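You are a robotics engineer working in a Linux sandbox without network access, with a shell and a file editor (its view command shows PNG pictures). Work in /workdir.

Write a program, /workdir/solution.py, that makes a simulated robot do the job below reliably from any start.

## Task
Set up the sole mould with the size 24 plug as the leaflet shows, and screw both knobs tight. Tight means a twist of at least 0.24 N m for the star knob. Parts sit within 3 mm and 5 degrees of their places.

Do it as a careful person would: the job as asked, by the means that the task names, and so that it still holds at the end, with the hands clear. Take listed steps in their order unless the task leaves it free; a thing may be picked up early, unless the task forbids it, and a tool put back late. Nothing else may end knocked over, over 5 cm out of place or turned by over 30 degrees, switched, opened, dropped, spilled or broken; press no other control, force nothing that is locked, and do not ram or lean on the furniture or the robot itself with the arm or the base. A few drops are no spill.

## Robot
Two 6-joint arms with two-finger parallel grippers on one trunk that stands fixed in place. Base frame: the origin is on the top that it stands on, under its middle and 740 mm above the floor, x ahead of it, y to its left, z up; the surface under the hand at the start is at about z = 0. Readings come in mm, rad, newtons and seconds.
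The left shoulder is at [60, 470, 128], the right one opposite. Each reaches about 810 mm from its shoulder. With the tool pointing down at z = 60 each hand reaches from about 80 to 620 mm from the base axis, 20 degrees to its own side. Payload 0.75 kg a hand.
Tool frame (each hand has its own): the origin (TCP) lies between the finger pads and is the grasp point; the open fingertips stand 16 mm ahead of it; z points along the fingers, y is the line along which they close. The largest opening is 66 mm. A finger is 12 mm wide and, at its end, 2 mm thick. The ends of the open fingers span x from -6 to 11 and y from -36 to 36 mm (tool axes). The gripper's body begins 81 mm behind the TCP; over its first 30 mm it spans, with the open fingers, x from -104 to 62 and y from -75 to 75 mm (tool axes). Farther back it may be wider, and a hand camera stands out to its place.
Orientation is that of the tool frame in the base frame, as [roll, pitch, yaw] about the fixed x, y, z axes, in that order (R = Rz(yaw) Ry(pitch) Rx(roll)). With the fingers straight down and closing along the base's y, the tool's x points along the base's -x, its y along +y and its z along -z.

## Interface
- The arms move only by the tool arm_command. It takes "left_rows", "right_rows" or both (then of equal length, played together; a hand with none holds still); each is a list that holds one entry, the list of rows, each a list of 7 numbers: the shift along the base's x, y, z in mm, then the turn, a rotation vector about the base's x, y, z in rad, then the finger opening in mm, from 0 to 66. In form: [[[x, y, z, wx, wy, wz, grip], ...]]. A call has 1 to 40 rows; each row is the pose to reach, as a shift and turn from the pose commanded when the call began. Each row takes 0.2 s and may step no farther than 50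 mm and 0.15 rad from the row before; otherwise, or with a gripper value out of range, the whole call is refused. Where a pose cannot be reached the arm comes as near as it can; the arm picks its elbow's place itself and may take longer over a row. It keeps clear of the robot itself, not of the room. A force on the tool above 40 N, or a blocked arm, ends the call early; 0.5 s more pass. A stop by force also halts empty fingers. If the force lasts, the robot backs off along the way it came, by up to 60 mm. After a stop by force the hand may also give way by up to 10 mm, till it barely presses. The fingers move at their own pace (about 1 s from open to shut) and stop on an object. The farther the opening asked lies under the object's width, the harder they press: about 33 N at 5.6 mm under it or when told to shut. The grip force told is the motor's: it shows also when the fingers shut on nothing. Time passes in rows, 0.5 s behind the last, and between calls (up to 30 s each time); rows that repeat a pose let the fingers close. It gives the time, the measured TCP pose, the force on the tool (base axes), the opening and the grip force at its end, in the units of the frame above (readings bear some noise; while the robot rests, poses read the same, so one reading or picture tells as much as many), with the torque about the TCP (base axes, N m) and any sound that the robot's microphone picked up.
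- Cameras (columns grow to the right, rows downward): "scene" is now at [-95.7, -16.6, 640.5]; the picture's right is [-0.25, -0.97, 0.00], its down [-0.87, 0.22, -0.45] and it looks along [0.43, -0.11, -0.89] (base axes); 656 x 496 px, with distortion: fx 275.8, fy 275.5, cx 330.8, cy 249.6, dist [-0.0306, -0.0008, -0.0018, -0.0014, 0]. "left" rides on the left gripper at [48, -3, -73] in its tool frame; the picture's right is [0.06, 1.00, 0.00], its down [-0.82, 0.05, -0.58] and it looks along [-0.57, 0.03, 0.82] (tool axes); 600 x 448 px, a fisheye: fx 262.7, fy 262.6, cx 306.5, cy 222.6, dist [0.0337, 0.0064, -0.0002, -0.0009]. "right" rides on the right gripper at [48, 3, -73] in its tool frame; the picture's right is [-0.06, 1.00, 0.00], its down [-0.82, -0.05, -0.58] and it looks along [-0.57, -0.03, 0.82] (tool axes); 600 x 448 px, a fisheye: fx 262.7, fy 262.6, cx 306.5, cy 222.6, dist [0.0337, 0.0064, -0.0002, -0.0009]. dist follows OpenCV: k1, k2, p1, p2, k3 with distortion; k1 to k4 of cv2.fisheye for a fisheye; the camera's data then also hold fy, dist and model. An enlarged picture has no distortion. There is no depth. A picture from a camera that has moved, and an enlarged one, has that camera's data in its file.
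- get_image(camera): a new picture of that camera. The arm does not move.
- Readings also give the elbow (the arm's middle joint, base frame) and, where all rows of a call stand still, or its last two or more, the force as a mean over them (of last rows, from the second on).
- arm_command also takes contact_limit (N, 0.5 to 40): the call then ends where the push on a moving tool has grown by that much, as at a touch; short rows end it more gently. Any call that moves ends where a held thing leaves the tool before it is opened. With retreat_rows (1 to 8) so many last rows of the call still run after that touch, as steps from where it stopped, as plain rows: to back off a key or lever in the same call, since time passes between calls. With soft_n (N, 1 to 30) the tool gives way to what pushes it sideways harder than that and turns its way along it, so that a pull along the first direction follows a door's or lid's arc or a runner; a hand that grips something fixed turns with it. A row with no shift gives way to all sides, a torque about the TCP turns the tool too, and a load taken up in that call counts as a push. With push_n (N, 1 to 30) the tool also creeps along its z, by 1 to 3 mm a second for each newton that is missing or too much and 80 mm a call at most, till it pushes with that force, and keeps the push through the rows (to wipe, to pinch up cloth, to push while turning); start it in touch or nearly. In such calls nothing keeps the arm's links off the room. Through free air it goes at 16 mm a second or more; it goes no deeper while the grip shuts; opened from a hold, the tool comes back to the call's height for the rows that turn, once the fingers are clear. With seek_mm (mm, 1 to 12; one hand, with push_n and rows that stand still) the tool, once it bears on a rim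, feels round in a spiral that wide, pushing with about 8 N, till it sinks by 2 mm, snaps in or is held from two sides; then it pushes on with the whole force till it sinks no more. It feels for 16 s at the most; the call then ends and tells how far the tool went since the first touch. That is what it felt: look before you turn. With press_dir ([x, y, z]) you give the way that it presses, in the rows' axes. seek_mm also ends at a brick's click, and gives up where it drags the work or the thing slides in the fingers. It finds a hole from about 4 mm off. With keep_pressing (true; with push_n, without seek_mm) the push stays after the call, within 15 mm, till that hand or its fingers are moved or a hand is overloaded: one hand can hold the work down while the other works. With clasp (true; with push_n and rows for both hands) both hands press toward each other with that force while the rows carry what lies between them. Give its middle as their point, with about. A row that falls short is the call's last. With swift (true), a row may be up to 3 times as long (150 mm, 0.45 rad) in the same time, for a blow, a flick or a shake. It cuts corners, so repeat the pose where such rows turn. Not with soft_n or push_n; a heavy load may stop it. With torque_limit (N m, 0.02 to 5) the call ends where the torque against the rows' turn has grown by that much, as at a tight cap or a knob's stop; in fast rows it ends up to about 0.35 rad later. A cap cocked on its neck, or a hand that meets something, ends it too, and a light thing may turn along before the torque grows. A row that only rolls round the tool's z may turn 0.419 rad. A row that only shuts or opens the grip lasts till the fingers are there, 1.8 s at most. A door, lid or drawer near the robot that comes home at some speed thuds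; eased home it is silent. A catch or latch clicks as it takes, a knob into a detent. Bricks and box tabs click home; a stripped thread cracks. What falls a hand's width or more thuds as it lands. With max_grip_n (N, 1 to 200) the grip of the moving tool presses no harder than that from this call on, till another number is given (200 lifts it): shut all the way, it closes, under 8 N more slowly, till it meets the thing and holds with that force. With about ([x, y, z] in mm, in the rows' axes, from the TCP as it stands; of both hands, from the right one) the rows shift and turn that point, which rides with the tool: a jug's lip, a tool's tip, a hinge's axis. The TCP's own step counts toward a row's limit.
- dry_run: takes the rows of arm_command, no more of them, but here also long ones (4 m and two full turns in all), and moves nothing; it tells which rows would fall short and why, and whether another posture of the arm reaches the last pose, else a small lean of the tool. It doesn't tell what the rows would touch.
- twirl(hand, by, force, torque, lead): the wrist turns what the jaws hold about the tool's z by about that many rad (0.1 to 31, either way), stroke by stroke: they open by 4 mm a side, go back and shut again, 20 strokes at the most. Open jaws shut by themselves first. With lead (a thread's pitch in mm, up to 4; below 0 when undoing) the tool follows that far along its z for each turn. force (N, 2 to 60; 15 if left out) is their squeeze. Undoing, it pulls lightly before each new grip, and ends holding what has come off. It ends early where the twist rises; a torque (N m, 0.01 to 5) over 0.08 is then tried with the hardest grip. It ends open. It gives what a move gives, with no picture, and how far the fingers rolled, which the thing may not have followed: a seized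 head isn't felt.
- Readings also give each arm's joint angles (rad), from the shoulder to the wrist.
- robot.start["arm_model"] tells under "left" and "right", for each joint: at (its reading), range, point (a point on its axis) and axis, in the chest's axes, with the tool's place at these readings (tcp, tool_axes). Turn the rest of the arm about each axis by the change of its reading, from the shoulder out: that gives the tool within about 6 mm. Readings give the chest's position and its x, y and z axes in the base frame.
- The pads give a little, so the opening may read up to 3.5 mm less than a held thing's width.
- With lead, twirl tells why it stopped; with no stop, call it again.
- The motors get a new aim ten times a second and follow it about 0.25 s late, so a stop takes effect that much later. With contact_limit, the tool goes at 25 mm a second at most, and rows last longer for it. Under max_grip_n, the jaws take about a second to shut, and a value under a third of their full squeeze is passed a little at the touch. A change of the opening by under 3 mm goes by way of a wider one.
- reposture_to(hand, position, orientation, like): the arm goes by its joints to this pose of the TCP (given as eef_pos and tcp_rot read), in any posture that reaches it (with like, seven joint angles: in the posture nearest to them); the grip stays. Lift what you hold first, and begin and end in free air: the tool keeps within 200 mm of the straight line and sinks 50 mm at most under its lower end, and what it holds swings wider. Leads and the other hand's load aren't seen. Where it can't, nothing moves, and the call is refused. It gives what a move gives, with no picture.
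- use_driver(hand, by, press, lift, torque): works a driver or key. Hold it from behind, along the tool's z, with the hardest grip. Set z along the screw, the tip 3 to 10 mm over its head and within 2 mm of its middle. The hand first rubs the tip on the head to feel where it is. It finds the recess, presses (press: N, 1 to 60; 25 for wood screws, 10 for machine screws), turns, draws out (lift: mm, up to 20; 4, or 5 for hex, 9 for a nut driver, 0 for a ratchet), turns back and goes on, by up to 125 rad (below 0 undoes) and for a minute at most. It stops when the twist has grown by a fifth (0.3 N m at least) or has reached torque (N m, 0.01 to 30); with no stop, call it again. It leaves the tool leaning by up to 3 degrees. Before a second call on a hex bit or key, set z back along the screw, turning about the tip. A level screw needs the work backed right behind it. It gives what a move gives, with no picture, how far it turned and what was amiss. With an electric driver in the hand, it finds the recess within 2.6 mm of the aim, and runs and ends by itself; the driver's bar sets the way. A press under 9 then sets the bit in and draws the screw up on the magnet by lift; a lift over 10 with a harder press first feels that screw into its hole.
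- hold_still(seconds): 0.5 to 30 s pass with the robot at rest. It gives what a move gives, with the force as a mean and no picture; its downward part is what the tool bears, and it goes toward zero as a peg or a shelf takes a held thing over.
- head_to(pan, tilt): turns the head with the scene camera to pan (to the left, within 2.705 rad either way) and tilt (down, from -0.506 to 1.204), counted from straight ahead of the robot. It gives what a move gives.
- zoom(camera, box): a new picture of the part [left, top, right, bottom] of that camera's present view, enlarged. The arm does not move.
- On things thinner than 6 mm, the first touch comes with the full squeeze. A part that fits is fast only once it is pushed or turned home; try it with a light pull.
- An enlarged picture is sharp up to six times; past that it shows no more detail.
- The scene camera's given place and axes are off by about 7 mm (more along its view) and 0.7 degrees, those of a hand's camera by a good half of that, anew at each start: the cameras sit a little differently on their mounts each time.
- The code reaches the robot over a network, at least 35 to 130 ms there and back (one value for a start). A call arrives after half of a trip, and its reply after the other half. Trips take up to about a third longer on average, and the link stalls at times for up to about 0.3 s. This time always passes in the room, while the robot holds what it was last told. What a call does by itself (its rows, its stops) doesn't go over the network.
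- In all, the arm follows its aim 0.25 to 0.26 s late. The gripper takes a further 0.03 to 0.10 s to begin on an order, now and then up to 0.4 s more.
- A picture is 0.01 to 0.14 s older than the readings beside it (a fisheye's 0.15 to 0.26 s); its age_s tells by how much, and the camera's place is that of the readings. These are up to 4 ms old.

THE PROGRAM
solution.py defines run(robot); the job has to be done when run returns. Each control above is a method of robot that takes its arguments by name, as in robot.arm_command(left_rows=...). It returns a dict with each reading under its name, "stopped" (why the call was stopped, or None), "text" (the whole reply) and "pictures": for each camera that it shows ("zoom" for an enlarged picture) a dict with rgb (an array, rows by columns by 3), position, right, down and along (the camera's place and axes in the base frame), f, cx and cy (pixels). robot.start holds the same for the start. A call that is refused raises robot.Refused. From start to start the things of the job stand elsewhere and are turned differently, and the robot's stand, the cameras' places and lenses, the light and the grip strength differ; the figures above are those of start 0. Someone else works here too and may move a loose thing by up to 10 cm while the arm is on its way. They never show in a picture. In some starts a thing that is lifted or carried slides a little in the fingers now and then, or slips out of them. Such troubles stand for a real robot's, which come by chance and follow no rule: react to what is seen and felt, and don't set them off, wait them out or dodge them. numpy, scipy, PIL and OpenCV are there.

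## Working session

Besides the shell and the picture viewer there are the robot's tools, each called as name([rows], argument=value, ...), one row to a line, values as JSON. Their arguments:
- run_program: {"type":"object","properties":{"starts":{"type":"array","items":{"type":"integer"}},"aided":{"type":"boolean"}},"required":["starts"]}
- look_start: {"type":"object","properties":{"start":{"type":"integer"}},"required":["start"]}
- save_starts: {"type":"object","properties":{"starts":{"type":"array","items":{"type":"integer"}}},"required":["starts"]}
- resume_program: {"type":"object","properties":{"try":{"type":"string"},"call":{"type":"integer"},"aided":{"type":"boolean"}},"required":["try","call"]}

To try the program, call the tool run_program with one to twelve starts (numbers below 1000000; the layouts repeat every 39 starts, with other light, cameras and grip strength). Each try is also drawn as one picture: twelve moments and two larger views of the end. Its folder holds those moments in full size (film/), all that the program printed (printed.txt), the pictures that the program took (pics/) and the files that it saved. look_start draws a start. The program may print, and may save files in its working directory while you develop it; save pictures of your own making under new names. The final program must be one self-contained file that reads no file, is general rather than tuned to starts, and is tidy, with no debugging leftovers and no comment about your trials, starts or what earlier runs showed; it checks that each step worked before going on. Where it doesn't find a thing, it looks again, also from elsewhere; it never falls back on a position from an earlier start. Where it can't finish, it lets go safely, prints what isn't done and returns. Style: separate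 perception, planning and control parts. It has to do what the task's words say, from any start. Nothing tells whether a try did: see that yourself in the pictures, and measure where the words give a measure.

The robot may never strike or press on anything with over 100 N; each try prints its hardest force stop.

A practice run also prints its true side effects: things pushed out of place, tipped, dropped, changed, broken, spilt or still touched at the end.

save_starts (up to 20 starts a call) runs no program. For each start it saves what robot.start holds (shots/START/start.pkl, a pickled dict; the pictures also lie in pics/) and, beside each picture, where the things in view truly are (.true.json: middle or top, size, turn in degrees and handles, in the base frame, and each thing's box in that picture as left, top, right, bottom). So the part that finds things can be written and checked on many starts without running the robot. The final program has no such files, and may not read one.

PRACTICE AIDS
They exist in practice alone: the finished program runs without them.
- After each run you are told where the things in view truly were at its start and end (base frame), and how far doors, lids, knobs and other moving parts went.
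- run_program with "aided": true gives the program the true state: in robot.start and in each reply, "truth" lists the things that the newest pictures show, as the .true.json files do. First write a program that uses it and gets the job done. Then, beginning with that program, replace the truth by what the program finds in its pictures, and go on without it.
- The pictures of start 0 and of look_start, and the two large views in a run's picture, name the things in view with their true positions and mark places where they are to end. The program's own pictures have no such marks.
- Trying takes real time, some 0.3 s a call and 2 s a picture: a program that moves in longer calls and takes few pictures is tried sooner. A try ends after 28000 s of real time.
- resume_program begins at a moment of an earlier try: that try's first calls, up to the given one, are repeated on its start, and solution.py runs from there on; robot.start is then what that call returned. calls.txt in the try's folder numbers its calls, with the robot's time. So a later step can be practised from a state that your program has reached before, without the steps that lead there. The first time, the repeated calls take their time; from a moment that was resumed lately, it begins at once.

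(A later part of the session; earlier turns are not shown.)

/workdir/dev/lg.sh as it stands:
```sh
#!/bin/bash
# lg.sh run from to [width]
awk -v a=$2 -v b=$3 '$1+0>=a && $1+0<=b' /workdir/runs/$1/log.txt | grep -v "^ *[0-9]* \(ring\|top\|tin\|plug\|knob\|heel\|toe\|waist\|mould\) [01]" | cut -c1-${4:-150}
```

```bash
cd /workdir; dev/lg.sh 065_start87 155 260 170 | cut -c1-170 | head -50
```

```text
 155   settle 1 [-1.2  2.8 -1.9  0.8  0.5  2.1] ring 0.96/98 mould 0.87/248 waist 0.96/96 knob 0.92/58 plug 0.94/30 heel 0.96/61 toe 0.97/79
 159   settle 1 [ 0.1  0.6  0.   0.2 -0.1 -0. ] top 0.90/122 mould 0.88/335 plug 0.94/31 heel 0.96/78 toe 0.97/48
 163   settle 1 [-0.1 -0.3  0.1 -0.1 -0.1  0. ] ring 0.96/212 top 0.88/196 mould 0.80/284 waist 0.95/39 heel 0.97/41 toe 0.97/54
 167   settle 1 [ 1.9  1.1 -0.7 -0.2 -0.  -0.1] ring 0.97/303 mould 0.78/128 waist 0.87/170
 170   settle 1 [ 0.2 -0.2 -0.1 -0.1  0.  -0.1] ring 0.95/326 mould 0.73/81 waist 0.87/225
 176   at [-1.2  0.1 -0.3  0.1 -0.2  0.2]
 177   gripped 51.1 52.0 32.9
 180   held 0.56 [ -5.8  -0.3  32.  -18.7 -19.6  -0.8]
 180 Setback: the waist insert has slipped
 193 {23: (0.97, -89.3), 24: (0.76, -95.1), 25: (0.88, -91.0)}
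 194 {23: (0.76, -1.8), 24: (0.96, -7.5), 25: (0.73, -11.4)}
 195 {23: (0.89, -89.8), 24: (0.74, -86.3), 25: (0.97, -91.3)}
 197   patch [ 148. -107.   18.]
 197   attitudes waist [(0.8, 0.8, 1.7), (0.8, 0.8, 1.7), (0.8, 0.8, 1.4), (0.8, 0.8, 1.4), (0.8, 0.8, 1.4), (0.8, 0.8, 1.4)]
 197   faces [(0.797, 0.797, 1.73), (0.534, 0.534, 1.41)] tread 1.59
 203   settle 1 [ 0.3  0.2 -0.1  0.  -0.1  0. ] mould 0.97/122 toe 0.98/28 top 0.89/363 plug 0.93/29
 203   attitudes waist [(0.84, 0.84, 1.1), (0.83, 0.83, 1.1), (0.81, 0.81, 1.1), (0.8, 0.8, 1.1), (0.79, 0.79, 1.1), (0.79, 0.79, 1.1)]
 203   faces [(0.843, 0.843, 1.15), (0.589, 0.589, 1.99)] tread 0.86
 203   identified 0.84 [198.1 -83.4  13.8] tilt 1.15 True
 203   sits waist -33.0 23.4 [-160.1  -22.9   -7.2   20.2  -65.6   55.8]
 205 MOVE waist left 0.32 w 15.7 slant 0.42 rest 1.6 False [203. -78.  11.] (np.float64(0.9), array([234.,  55.]))
 209   settle 1 [ 0.1 -0.2 -0.2 -0.  -0.  -0. ] mould 0.88/176 toe 0.97/19 top 0.91/287 plug 0.94/29
 209   inspect waist 0.58
 212   settle 1 [ 0.  -0.1 -0.1  0.  -0.  -0. ] mould 0.95/164 toe 0.95/28 top 0.89/228 plug 0.92/29
 212   inspect waist 0.81
 218   at [-0.7  1.8 -2.3  0.6  0.4  0. ]
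 219   gripped 0.0 15.7 25.8
 219 Setback: the fingers missed the waist insert
 232 {23: (0.97, -89.3), 24: (0.76, -95.1), 25: (0.88, -91.0)}
 233 {23: (0.76, -1.9), 24: (0.96, -7.5), 25: (0.73, -11.3)}
 234 {23: (0.89, -89.8), 24: (0.74, -85.8), 25: (0.97, -91.3)}
 236   patch [ 148. -107.   18.]
 236   attitudes waist [(0.8, 0.8, 1.7), (0.8, 0.8, 1.7), (0.8, 0.8, 1.4), (0.8, 0.8, 1.4), (0.8, 0.8, 1.4), (0.8, 0.8, 1.4)]
 236   faces [(0.797, 0.797, 1.73), (0.291, 0.29, 1.41)] tread 1.57
 242   settle 1 [ 0.1  0.2  0.   0.  -0.  -0. ] mould 0.97/120 toe 0.98/28 top 0.89/368 plug 0.94/29
 242   attitudes waist [(0.83, 0.83, 1.1), (0.83, 0.83, 1.1), (0.81, 0.81, 1.1), (0.78, 0.78, 1.1), (0.76, 0.76, 1.1), (0.75, 0.75, 1.1)]
 242   faces [(0.83, 0.83, 1.14), (0.585, 0.585, 2.0)] tread 0.96
 242   identified 0.83 [197.6 -83.7  12.4] tilt 1.14 True
 242   sits waist -39.3 17.2 [-160.6  -23.2   -8.7   73.1   22.3 -100.6]
 244 MOVE waist left 0.32 w 15.7 slant 0.43 rest 1.6 False [202. -78.   9.] (np.float64(0.9), array([234.,  55.]))
 248   settle 1 [-0.1 -0.1  0.1 -0.   0.   0. ] mould 0.87/180 toe 0.92/23 top 0.93/270 plug 0.94/29
 248   inspect waist 0.82
 251   settle 1 [-0.1 -0.3 -0.1 -0.   0.   0. ] mould 0.96/146 toe 0.98/26 top 0.90/224 plug 0.93/29
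 251   inspect waist 0.7
 257   at [ 0.3  2.3 -2.5  0.4 -0.  -0.2]
 258   gripped 0.0 15.7 23.0
 258 Setback: the fingers missed the waist insert
```

```bash
cd /workdir; ls; ls bak | tail -20; diff -r src bak/src065 && echo same; wc -l src/*
```

```text
bak
dev
pics
runs
shots
solution.py
src
start0
tmp
solution_063.py
src035
src043
src048
src053
src055
src059
src060
src061
src063
src065
same
    19 src/00_head.py
     2 src/01_debug.py
    84 src/10_geometry.py
    47 src/15_arms.py
   195 src/20_shapes.py
   270 src/30_camera.py
   300 src/33_search.py
    78 src/35_fingers.py
    63 src/38_calibration.py
   308 src/40_scene.py
   105 src/45_eye.py
   397 src/50_plan.py
   253 src/70_hand.py
   558 src/80_job.py
     8 src/90_main.py
  2687 total
```

```bash
cd /workdir; cat src/80_job.py
```

```text
STEPS = ("heel", "toe", "waist", "plug", "ring", "top", "knob", "knob")
NAMES = {"heel": "heel insert", "toe": "toe insert", "waist": "waist insert", "plug": "size 24 plug",
         "ring": "ring plate", "top": "top plate", "knob": "star knob", "mould": "mould"}
# Where the hands wait, as x, distance to the side and z, and the head's pan and tilt, for each way of looking.
LOOKOUTS = (((290, 450, 300), 0.0, 1.0), ((130, 250, 330), -0.45, 1.0), ((130, 250, 330), 0.45, 1.0),
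            ((400, 420, 330), 0.0, 1.2))
# Heel and toe go in a little short of their ends, and are then pushed there to make room for the waist.
END_PLAY = {"heel": -1.5, "toe": 0.6}
# How far a part's underside may seem to stand above its seat; a knob has only to be on its thread.
PROUD = {"knob": 10.5}
# The twist that is read on a tight knob, in N m: what is asked, plus the wrist's friction and a margin.
TIGHT = 0.42
# How far a knob sinks for each radian, and how far the wrist is wound either way.
LEAD, ROLL_LIMIT = 0.2, 2.78


def spiral(radius):
    """Sideways shifts that wind out to a radius and back to the middle."""
    angle = np.linspace(0, 6 * np.pi, 25)[1:]
    share = np.clip(np.minimum(angle / 4.5, (angle[-1] - angle) / 3), 0, 1)
    return radius * share[:, None] * np.c_[np.cos(angle), np.sin(angle)]


class Job:
    def __init__(self, robot):
        self.robot = robot
        self.scene = Scene(robot)
        self.hands = [Hand(robot, side) for side in SIDES]
        self.planner = Planner(self.scene, self.hands)
        self.failed_grasps, self.wrong_plugs = [], []
        self.stale = True
        self.done = self.setbacks = 0
        # A fit to a picture that shows nothing of use ends in one of the last three.
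        self.troubles = (Setback, robot.Refused, ValueError, IndexError, cv2.error)

    # -- Looking --

    def park(self, place=LOOKOUTS[0][0]):
        for hand in sorted(self.hands, key=lambda hand: hand.parked is not None):
            if hand.parked != place:
                pose = frame(fingers_down(np.pi), np.multiply(place, (1, -SIDES[hand.side], 1)))
                try:
                    path = self.planner.route(hand, pose)
                except Setback:
                    hand.lift(max(5.0, 200 - hand.pose[2, 3]))
                    hand.reposture(hand.joints_for(pose))
                else:
                    hand.follow(path, pace=48)
                hand.parked = place

    def candidates(self, kind):
        things = [thing for thing in self.scene.all(kind) if not thing.seated]
        if kind == "plug":
            things = [plug for plug in things if all(norm(plug.place - place) > 8 for place in self.wrong_plugs)]
            return [plug for plug in sorted(things, key=lambda plug: plug.size)[-1:] if plug.size > -0.05]
        return things

    def find(self, kind):
        """The loose parts of a kind, after a look at the table with both arms out of the way."""
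        for place, pan, tilt in LOOKOUTS:
            self.park(place)
            sight = self.scene.overlook(pan, tilt)
            if self.stale or self.scene.disturbed(sight) or not self.candidates(kind):
                self.scene.survey(sight)
            self.stale = not self.scene.all("mould")
            if not self.stale and kind in LARGE and not self.candidates(kind):
                self.scene.search_aloft(sight, kind)
            if not self.stale and kind in INSERTS and (self.setbacks or not self.candidates(kind)):
                self.scene.search_tumbled(sight, kind)
            if not self.stale and self.candidates(kind):
                self.park()
                return self.candidates(kind)
        raise Setback(f"the {NAMES['mould' if self.stale else kind]} was not found")

    def wake(self, hand):
        """Before its first work, a hand gets its bearings over the mould."""
        if hand.eye.mount is not None:
            return
        for heading, height in ((0.7, 130), (-0.5, 110), (1.7, 120)):
            side = SIDES[hand.side]
            place = self.scene.mould.place + (-70, -90 * side, height)
            hand.follow(self.planner.route(hand, frame(fingers_down(np.pi + heading * side), place)))
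            if hand.eye.mount is not None or hand.eye.find_mount(hand.opening):
                self.look(hand)
        if hand.eye.mount is None:
            raise Setback(f"the {hand.side} camera does not show the fingers")

    def loosen(self, target=None):
        """Allows for things having shifted a little since the last picture."""
        for thing in self.scene.things:
            fixed = thing.kind in ("mould", "leaflet")
            thing.cov = lying(0, 0) if fixed else lying(2.0, 0.03) if thing is target else lying(0.6, 0.008)

    def look(self, hand, read=False):
        """Measures where the hand truly is and how it holds its part; with read, also how a plug's digits stand."""
        focus = (carry(hand.pose @ hand.held.pose, 15 * UP), 20) if read else None
        sight = hand.see(focus)
        if hand.held:
            hand.held.cov = np.diag(np.square([1.5, 0.7, 1.5, 0.03, 0.06, 0.03]))
            before = hand.held.pose
            if hand.held.rest and hand.held.kind == "knob":
                hand.held.free_spin(0.2)
            share = hand.eye.measure_held(sight, hand.held)
            if hand.held.rest and hand.held.kind in RESTS:
                hand.held.unspin(before)
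            DEBUG and log("  held", round(share, 2), (difference(hand.held.pose, before) * [1, 1, 1, 57, 57, 57]).round(1))
            if share < 0.45 or not hand.holding:
                raise Setback(f"the {NAMES[hand.held.kind]} has slipped")
            if read:
                self.scene.read_size(View([], hand.eye.mount), sight.pictures[-1], hand.held)
        self.loosen()
        hand.eye.settle(sight, self.scene.things)

    def look_at(self, hand, thing, read=False):
        """Measures where a loose thing lies; with read, also the size on a plug."""
        if thing.aloft:
            if not self.inspect(hand, thing, (1.5, 1.5, 1.5, 0.04, 0.04, 0.03)):
                raise Setback(f"the {NAMES[thing.kind]} is not where it was")
            return
        sight = hand.see((thing.place + 15 * UP, 20) if read else None)
        self.loosen(thing)
        if hand.eye.settle(sight, self.scene.things).get(thing, 0) < 0.55:
            raise Setback(f"the {NAMES[thing.kind]} is not where it was")
        if read:
            self.scene.read_size(sight, sight.pictures[-1], thing)
            if thing.size < 0:
                self.wrong_plugs.append(thing.place)
                raise Setback("the plug is of another size")

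    def inspect(self, hand, thing, spread):
        """Measures also the height and tilt of a thing that was let go; tells whether it was seen."""
        sight, others = hand.see(), self.scene.besides(thing)
        self.loosen()
        hand.eye.settle(sight, others, [thing])
        thing.cov = spread if np.ndim(spread) == 2 else np.diag(np.square(spread))
        share = measure(View(sight.pictures, sight.pose), thing, others)
        DEBUG and log("  inspect", thing.kind, round(share, 2))
        return share > 0.45

    # -- Picking and placing --

    def come_up_to(self, move, opening):
        hand, thing = move.hand, move.thing
        hand.grip = opening
        hand.follow(self.planner.route(hand, approach(thing.pose @ move.grasp.entry)[1]))
        self.look_at(hand, thing)

    def reach_in(self, hand, pose, grasp, pace=15.0):
        hand.lower(approach(pose @ grasp.entry, 16.0)[0])
        hand.sink(pose @ grasp.entry)
        if grasp.entry is not grasp.tool:
            hand.go(pose @ grasp.tool, pace=pace)

    def shove(self, move):
        hand, thing, grasp = move.hand, move.thing, move.grasp
        self.come_up_to(move, grasp.opening or OPEN)
        hand.set_grip(grasp.opening)
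        hand.go(approach(thing.pose @ grasp.entry)[0])
        self.stale = True
        self.reach_in(hand, thing.pose, grasp, 3.0 if thing.kind in LARGE else 6.0)
        hand.go(*approach(shifted(hand.pose, -8 * unit((hand.pose - thing.pose @ grasp.entry)[:3, 3]))))
        hand.grip = OPEN

    def pick(self, move):
        hand, thing, grasp = move.hand, move.thing, move.grasp
        self.come_up_to(move, grasp.opening)
        hand.go(approach(thing.pose @ grasp.entry)[0])
        self.look_at(hand, thing, read=thing.kind == "plug" and not thing.rest)
        self.failed_grasps.append((hand, grasp))
        self.reach_in(hand, thing.pose, grasp)
        DEBUG and log("  at", (difference(hand.pose, thing.pose @ grasp.tool) * [1, 1, 1, 57, 57, 57]).round(1))
        if norm(difference(hand.pose, thing.pose @ grasp.tool)[:3]) > 6:
            raise Setback(f"the fingers do not get down to the {NAMES[thing.kind]}")
        hand.set_grip(0)
        DEBUG and log("  gripped", hand.opening, grasp.width, hand.reply[hand.side + "_gripper_force"])
        if abs(hand.opening + 0.7 - grasp.width) > 3.5:
            raise Setback(f"the fingers missed the {NAMES[thing.kind]}")
        self.scene.things.remove(thing)
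        hand.held, hand.grasp = thing, grasp
        rise, thing.aloft = RISE.get(thing.kind, 22.0) if thing.aloft else 22.0, False
        thing.pose = inverse(hand.pose) @ thing.pose
        thing.pose[1, 3] = inverse(grasp.tool)[1, 3]
        hand.go(*approach(hand.pose, rise))
        self.look(hand)
        self.failed_grasps.pop()

    def bring(self, hand, goal, rise):
        """Carries the held part to a place above its goal."""
        hand.follow(self.planner.route(hand, approach(goal @ inverse(hand.held.pose), rise)[1]), pace=25)
        self.look(hand)

    def release(self, hand):
        """Lets go of the held part; returns it as a thing of the scene."""
        hand.trim = hand.trim * (not hand.laden)
        thing, hand.held = hand.held, None
        thing.pose = hand.pose @ thing.pose
        self.scene.things.append(thing)
        hand.set_grip(min(hand.grasp.opening, hand.opening + 12))
        return thing

    def put_down(self, hand, goal):
        """Sets the held part on the table."""
        self.bring(hand, goal, 22.0)
        hand.lower(hand.tool_for(goal, 20 if hand.laden else 8))
        self.look(hand)
        hand.descend(goal, -0.5, free=3)
        thing = self.release(hand)
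        if thing.rest:
            self.stale = True
        else:
            thing.pose = flat(*thing.place[:2], yaw_of(thing.pose))
        hand.go(*approach(hand.pose))

    def aim_for(self, kind, goal):
        """The seat, made to suit the parts that lie around it."""
        if kind == "waist":
            mould = self.scene.mould.pose
            slack = [(inverse(mould @ SEATS[end]) @ self.scene.all(end)[0].pose)[0, 3] for end in ("heel", "toe")]
            return goal @ flat(np.clip(np.mean(slack), -1, 1), 0)
        if kind == "plug":
            return self.scene.hole
        return goal @ flat(-END_PLAY.get(kind, 0), 0)

    def hover(self, hand, seat, height):
        """Brings the held part exactly over its seat; the first landing, made before the sag is known, stays higher."""
        for k in range(5):
            hand.lower(hand.tool_for(self.aim_for(hand.held.kind, seat), height + 4 * (k == 0)))
            if k != 1:
                self.look(hand)
            miss = difference(hand.pose @ hand.held.pose, shifted(self.aim_for(hand.held.kind, seat), height * UP))
            DEBUG and log("  hover", (miss * [1, 1, 1, 57, 57, 57]).round(1), (hand.trim * 1000).round())
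            if k > 1 and norm(miss[:2]) < (1.2 if hand.laden else 0.7) and abs(miss[2]) < (3 if hand.laden else 1.5):
                break

    def release_height(self, hand):
        """The height above its seat down to which the part can be led before the fingertips touch."""
        kind = hand.held.kind
        tips = np.concatenate([finger_points([(-2.3, 1, 16), (7.4, 1, 16)], hand.opening, side) for side in (-1, 1)])
        spare = carry(inverse(hand.held.pose), tips)[:, 2].min()
        return max(DROP[kind], RIMS[kind][-1] + 1.2 - spare)

    def is_past(self, hand, goal, rim):
        self.look(hand)
        DEBUG and log("  rim %.1f low %.1f high %.1f" % (rim, *lowest_and_highest(hand.held.kind, hand.pose @ hand.held.pose, goal)),
                      (difference(hand.pose @ hand.held.pose, goal) * [1, 1, 1, 57, 57, 57]).round(1), hand.push)
        return lowest_and_highest(hand.held.kind, hand.pose @ hand.held.pose, goal)[1] < rim - 1

    def passes(self, hand, goal, rim, start):
        """Sinks a small part lightly past a rim, feeling around if it catches there; the first from a height start."""
        height = max(0 if hand.held.kind == "plug" else rim - 3.2, self.release_height(hand))
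        tool = hand.tool_for(goal, height)
        if rim == RIMS[hand.held.kind][0]:
            hand.lower(tool, start - height, touching=True)
        else:
            hand.sink(tool)
        if self.is_past(hand, goal, rim):
            return True
        hand.sway(tool, spiral(1.5))
        return self.is_past(hand, goal, rim)

    def insert_small(self, hand, seat, attempt):
        """Leads an insert, the plug or a knob down into its seat; tells whether it went in."""
        kind = hand.held.kind
        height = RIMS[kind][0] + (5.0 if kind == "knob" else 3.5) + min(attempt, 3)
        self.hover(hand, seat, height)
        goal = self.aim_for(kind, seat)
        if not all(self.passes(hand, goal, rim, height + 1.5) for rim in RIMS[kind]):
            return False
        hand.sink(hand.tool_for(goal, self.release_height(hand)))
        if kind in END_PLAY:
            hand.go(hand.tool_for(seat @ flat(2.0 * np.sign(END_PLAY[kind]), 0), self.release_height(hand)))
        return True

    def insert_plate(self, hand, seat):
        """Leads a plate down over the studs; once on them it only goes down, for it would jam if it were lifted."""
        studs, rim = RIMS[hand.held.kind]
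        self.hover(hand, seat, studs + 16)
        hand.descend(seat, studs - 6, free=studs + 3)
        if not self.is_past(hand, seat, studs):
            return False
        posts, lowest = POST_TOP - seat[2, 3], self.release_height(hand)
        for _ in range(4):
            hand.descend(seat, lowest, free=posts + 2, reach=np.inf)
            if hand.height_above(seat) < 1.5 or self.is_past(hand, seat, rim + 0.5):
                break
            hand.sway(hand.tool_for(seat, max(lowest, hand.height_above(seat) - 6)), spiral(2.0))
        return True

    def insert(self, hand, seat):
        """Brings the held part to its seat and into it, with a new start from above if it catches."""
        kind = hand.held.kind
        clear = RIMS[kind][0] + (24 if hand.laden else 10)
        goal = shifted(seat, DROP[kind] * UP)
        if kind == "top":
            # The plate hides the mould from the hand's camera, so this gets its bearings beside it first.
            self.bring(hand, shifted(goal, (-65, 0, 0)), RISE[kind] - 25)
        else:
            self.bring(hand, goal, RISE.get(kind, 22.0))
        hand.go(hand.tool_for(seat, clear))
        for attempt in range(5):
            self.look(hand, read=kind == "plug")
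            if (self.planner.strain(hand, hand.tool_for(seat, 0)) == np.inf
                    or tilt_of(hand.grasp.tool @ hand.held.pose) > 0.35):
                break
            if self.insert_plate(hand, seat) if hand.laden else self.insert_small(hand, seat, attempt):
                DEBUG and log("  down", (difference(hand.pose @ hand.held.pose, seat) * [1, 1, 1, 57, 57, 57]).round(1), hand.push)
                return
            hand.lift(clear - lowest_and_highest(kind, hand.pose @ hand.held.pose, seat)[0])
        raise Setback(f"the {NAMES[kind]} does not go in")

    def sits(self, thing):
        """Notes and tells whether a thing that was measured lies in its seat."""
        seat = min(self.seats(thing.kind), key=lambda seat: norm(seat[:3, 3] - thing.place))
        low, high = lowest_and_highest(thing.kind, thing.pose, seat)
        DEBUG and log("  sits", thing.kind, round(low, 1), round(high, 1), (difference(thing.pose, seat) * [1, 1, 1, 57, 57, 57]).round(1))
        level = -3 < low and high < PROUD.get(thing.kind, 2.5) and tilt_of(thing.pose) < 0.3
        straight = thing.kind in PERIOD or abs(wrapped(yaw_of(thing.pose) - yaw_of(seat))) < 0.08
        thing.seated = level and straight and norm((thing.place - seat[:3, 3])[:2]) < 2.8
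        if thing.seated:
            height = (thing.pose if thing.kind == "knob" else seat)[2, 3]
            thing.pose = flat(*thing.place[:2], yaw_of(thing.pose), height)
        return thing.seated

    def plug_is_in(self, sight, plug):
        """Tells whether the plug's digits show flush with the waist insert, and if so notes how they stand."""
        flush = Thing("plug", self.scene.hole)
        self.scene.read_size(sight, sight.pictures[-1], flush)
        if flush.size > 0:
            plug.pose, plug.aloft = flush.pose, False
        return flush.size > 0

    def twiddle(self, hand, tool, angle):
        """Sets the fingertips on what lies just under them at a pose of the tool, and turns it clockwise."""
        hand.grip = 8.0
        hand.go(shifted(tool, 20 * UP))
        for _ in range(2):
            hand.lower(shifted(tool, 4 * UP))
        if norm(difference(hand.pose, shifted(tool, 4 * UP))[:3]) > 4:
            raise Setback("the fingertips do not get to the plug")
        hand.sink(shifted(tool, -2.5 * UP))
        hand.roll(angle, 0.03)
        hand.lift(30)
        hand.set_grip(40)

    def turn_plug(self, hand, plug):
        """Turns the plug in its hole till its digits stand as the leaflet shows, with the hand that reaches it."""
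        for _ in range(7):
            error = wrapped(yaw_of(plug.pose) - yaw_of(self.scene.mould.pose))
            DEBUG and log("  plug turned by %.1f" % np.degrees(error))
            if abs(error) < 0.045:
                plug.seated = True
                return
            turner, tool = self.planner.over(hand, carry(plug.pose, plug.shape[0].top * UP))
            if turner is hand:
                self.twiddle(hand, tool, np.clip(1.5 * error, -0.5, 0.5))
            else:
                hand = turner
                self.park()
                self.wake(hand)
                hand.follow(self.planner.route(hand, shifted(tool, 30 * UP)))
            if not self.plug_is_in(self.close_up(hand, plug), plug):
                break
        raise Setback("the plug is turned in its hole")

    def close_up(self, hand, thing):
        """A sight with an enlarged picture of a thing whose pose is in doubt."""
        sight = hand.see((thing.middle + 5 * UP, RADIUS[thing.kind] + 20))
        self.loosen()
        hand.eye.settle(sight, self.scene.besides(thing), [thing])
        return sight

    def leave(self, hand, seat):
        """Lets go of the part in its seat, and checks that it sits there."""
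        thing = self.release(hand)
        thing.pose = flat(*thing.place[:2], yaw_of(thing.pose), seat[2, 3])
        hand.go(*approach(hand.pose, 16.0))
        if not (self.plug_is_in(self.close_up(hand, thing), thing) if thing.kind == "plug" else
                self.inspect(hand, thing, (0.8, 0.8, 1.2, 0.02, 0.02, 0.015)) and self.sits(thing)):
            raise Setback(f"the {NAMES[thing.kind]} does not sit in its place")
        return thing

    def visit(self, hand, tool, thing):
        """Looks closely at a part that may have fallen or lie on something; tells whether it is in its seat."""
        self.wake(hand)
        hand.grip = OPEN
        hand.follow(self.planner.route(hand, tool))
        if thing.kind in LARGE:
            if not self.inspect(hand, thing, thing.cov):
                raise Setback(f"the {NAMES[thing.kind]} is not where it seemed")
            return self.sits(thing)
        sight = self.close_up(hand, thing)
        if thing.kind == "plug" and thing.aloft and self.plug_is_in(sight, thing):
            return True
        view = View(sight.pictures[1:], sight.pose)
        found = self.scene.identify(view, thing.kind, thing.middle, self.scene.besides(thing))
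        if not found:
            raise Setback(f"the {NAMES[thing.kind]} is not where it seemed")
        vars(thing).update(vars(found))
        return thing.kind != "plug" and self.sits(thing)

    # -- The knobs --

    def start_knob(self, hand, seat):
        """Gives the held knob, which is on its stud, its first turn."""
        hand.roll(ROLL_LIMIT - hand.arm.sense * hand.joints[5], 0.3, torque=0.2)
        knob = self.release(hand)
        knob.pose = flat(*seat[:2, 3], yaw_of(knob.pose), knob.place[2])
        return knob

    def regrip(self, hand, knob):
        """Winds the open hand back and takes the knob again; returns how high that still stands."""
        for looked in (False, True):
            tools = [knob.pose @ grasp.tool for grasp in GRASPS["knob", 0] if slant(grasp.tool) < 0.05]
            rolls = [hand.arm.sense * hand.joints_for(tool)[5] for tool in tools]
            if not looked:
                choice = np.argmin([roll if roll > -ROLL_LIMIT else np.inf for roll in rolls])
                hand.roll(rolls[choice] - hand.arm.sense * hand.joints[5], 0.41)
                if not self.inspect(hand, knob, (0.3, 0.3, 1.0, 0, 0, 0.06)):
                    raise Setback("the star knob is not on its stud")
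        hand.lower(tools[choice], 3)
        hand.set_grip(0)
        if abs(hand.opening - GRASPS["knob", 0][0].width) > 3.5:
            raise Setback("the fingers missed the star knob")
        return knob.place[2] - PLATES_TOP

    def stroke(self, hand, pace):
        """Turns the gripped knob till the wrist is wound up, in small steps once it resists.

        Tells whether it has borne the tight twist at two readings in a row.
        """
        free = hand.roll(ROLL_LIMIT - 0.3 - hand.arm.sense * hand.joints[5], pace, torque=0.15)
        twists = [0.0, hand.twist]
        while (min(twists[-2:]) < TIGHT and (not free or twists[-1] > 0.15)
               and hand.arm.sense * hand.command[5] < ROLL_LIMIT + 0.15):
            hand.roll(0.05 if twists[-1] < TIGHT else 0.005, 0.1)
            twists.append(hand.twist)
        DEBUG and log("  stroke", free, np.round(twists, 2), hand.opening, hand.push)
        return min(twists[-2:]) >= TIGHT

    def tighten(self, hand, knob):
        """Screws the knob down stroke by stroke, and checks that it has come to bear on the plate."""
        for _ in range(14):
            height = self.regrip(hand, knob)
            grip, before = inverse(hand.pose) @ knob.pose, hand.joints[5]
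            tight = self.stroke(hand, 0.3 if height > 1.9 else 0.13)
            DEBUG and log("  from %.1f turned %.2f" % (height, abs(hand.joints[5] - before)))
            level = max(PLATES_TOP, knob.place[2] - LEAD * abs(hand.joints[5] - before))
            knob.pose = flat(*knob.place[:2], yaw_of(hand.pose @ grip), level)
            hand.set_grip(50)
            if tight:
                break
        else:
            raise Setback("the star knob does not get tight")
        seen = self.inspect(hand, knob, (0.3, 0.3, 1.0, 0, 0, 0.06))
        DEBUG and log("  tight at", knob.place[2] - PLATES_TOP)
        hand.go(*approach(hand.pose))
        if not seen or knob.place[2] > PLATES_TOP + 2:
            raise Setback("the star knob is stuck above the plate")
        knob.seated = knob.tight = True

    # -- The steps --

    def seats(self, kind):
        """The poses in which a part of a kind can be set in."""
        mould = self.scene.mould.pose
        if kind != "knob":
            return [mould @ SEATS[kind]]
        taken = [knob.place[:2] for knob in self.scene.all(kind) if knob.tight]
        return [mould @ flat(*post, k * np.pi / 6, PLATES_TOP) for post in POSTS for k in range(12)
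                if all(norm(carry(mould, (*post, 0))[:2] - place) > 10 for place in taken)]

    def plan(self, things):
        seats = self.seats(things[0].kind)
        moves = [self.planner.swivel(thing) for thing in things if thing.kind in LARGE and thing.aloft]
        if not any(moves):
            moves = [self.planner.righting(thing, self.failed_grasps) if thing.rest else
                     self.planner.transfer(thing, seats, self.failed_grasps) for thing in things]
        if not any(moves):
            moves = [self.planner.shove(thing) for thing in things]
        if not any(moves):
            raise Setback(f"the {NAMES[things[0].kind]} is out of reach")
        move = min(filter(None, moves), key=lambda move: move.cost)
        DEBUG and log("MOVE", move.thing.kind, move.hand.side, round(move.cost, 2), "w", move.grasp.width, "slant %.2f" % slant(move.thing.pose @ move.grasp.tool), "rest", round(move.thing.rest, 1), move.final, move.thing.place.round(), move.goal is not None and (round(tilt_of(move.goal), 1), move.goal[:2, 3].round()))
        return move

    def place_part(self, kind):
        """Takes a part to its seat, by way of the table where one grasp cannot do it; returns hand and part."""
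        for _ in range(9):
            things = self.find(kind)
            doubtful = [thing for thing in things if thing.aloft or thing.rest or (self.setbacks and kind in INSERTS)]
            if doubtful:
                things = doubtful[:1]
                hand, tool = self.planner.viewpoint(things[0])
                if self.visit(hand, tool, things[0]):
                    return hand, things[0]
                self.park()
            move = self.plan(things)
            self.wake(move.hand)
            if move.goal is None:
                self.shove(move)
                continue
            self.pick(move)
            if move.final:
                self.insert(move.hand, move.goal)
                return move.hand, (self.start_knob if kind == "knob" else self.leave)(move.hand, move.goal)
            self.put_down(move.hand, move.goal)
        raise Setback(f"the {NAMES[kind]} cannot be brought to the mould")

    def fit_part(self, kind):
        hand, thing = self.place_part(kind)
        if kind == "knob":
            self.tighten(hand, thing)
        elif kind == "plug":
            self.turn_plug(hand, thing)

    def let_go(self, hand):
        """Brings a hand out of its work, and sets down on the table what it still holds."""
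        if hand.held and hand.holding:
            kind = hand.held.kind
            hand.lift(max(5.0, 75 - (hand.pose @ hand.held.pose)[2, 3]))
            lying_there = Thing(kind, hand.pose @ hand.held.pose)
            spot = self.planner.relay_spot(lying_there, (hand, hand.grasp), (hand, hand.grasp))
            if spot is not None:
                self.put_down(hand, spot)
                return
        hand.held, hand.trim = None, np.zeros(6)
        if hand.parked is None:
            hand.set_grip(min(OPEN, max(hand.grip, hand.opening + 12)))
            hand.lift(max(5.0, 100 - hand.pose[2, 3]))

    def recover(self):
        self.stale = True
        for hand in self.hands:
            for _ in range(3):
                try:
                    self.let_go(hand)
                    break
                except self.troubles as why:
                    DEBUG and TRACE()
                    print("While letting go:", why)

    def work(self):
        """Does the steps in their order, each with several attempts; tells whether all were done."""
        while self.done < len(STEPS) and self.setbacks < 8:
            try:
                self.fit_part(STEPS[self.done])
                print("Done:", NAMES[STEPS[self.done]])
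                self.done, self.setbacks = self.done + 1, 0
                self.failed_grasps.clear()
                DEBUG and CHECKPOINT(self)
            except self.troubles as why:
                DEBUG and TRACE()
                print("Setback:", why)
                self.setbacks += 1
                self.recover()
        return self.done == len(STEPS)
```

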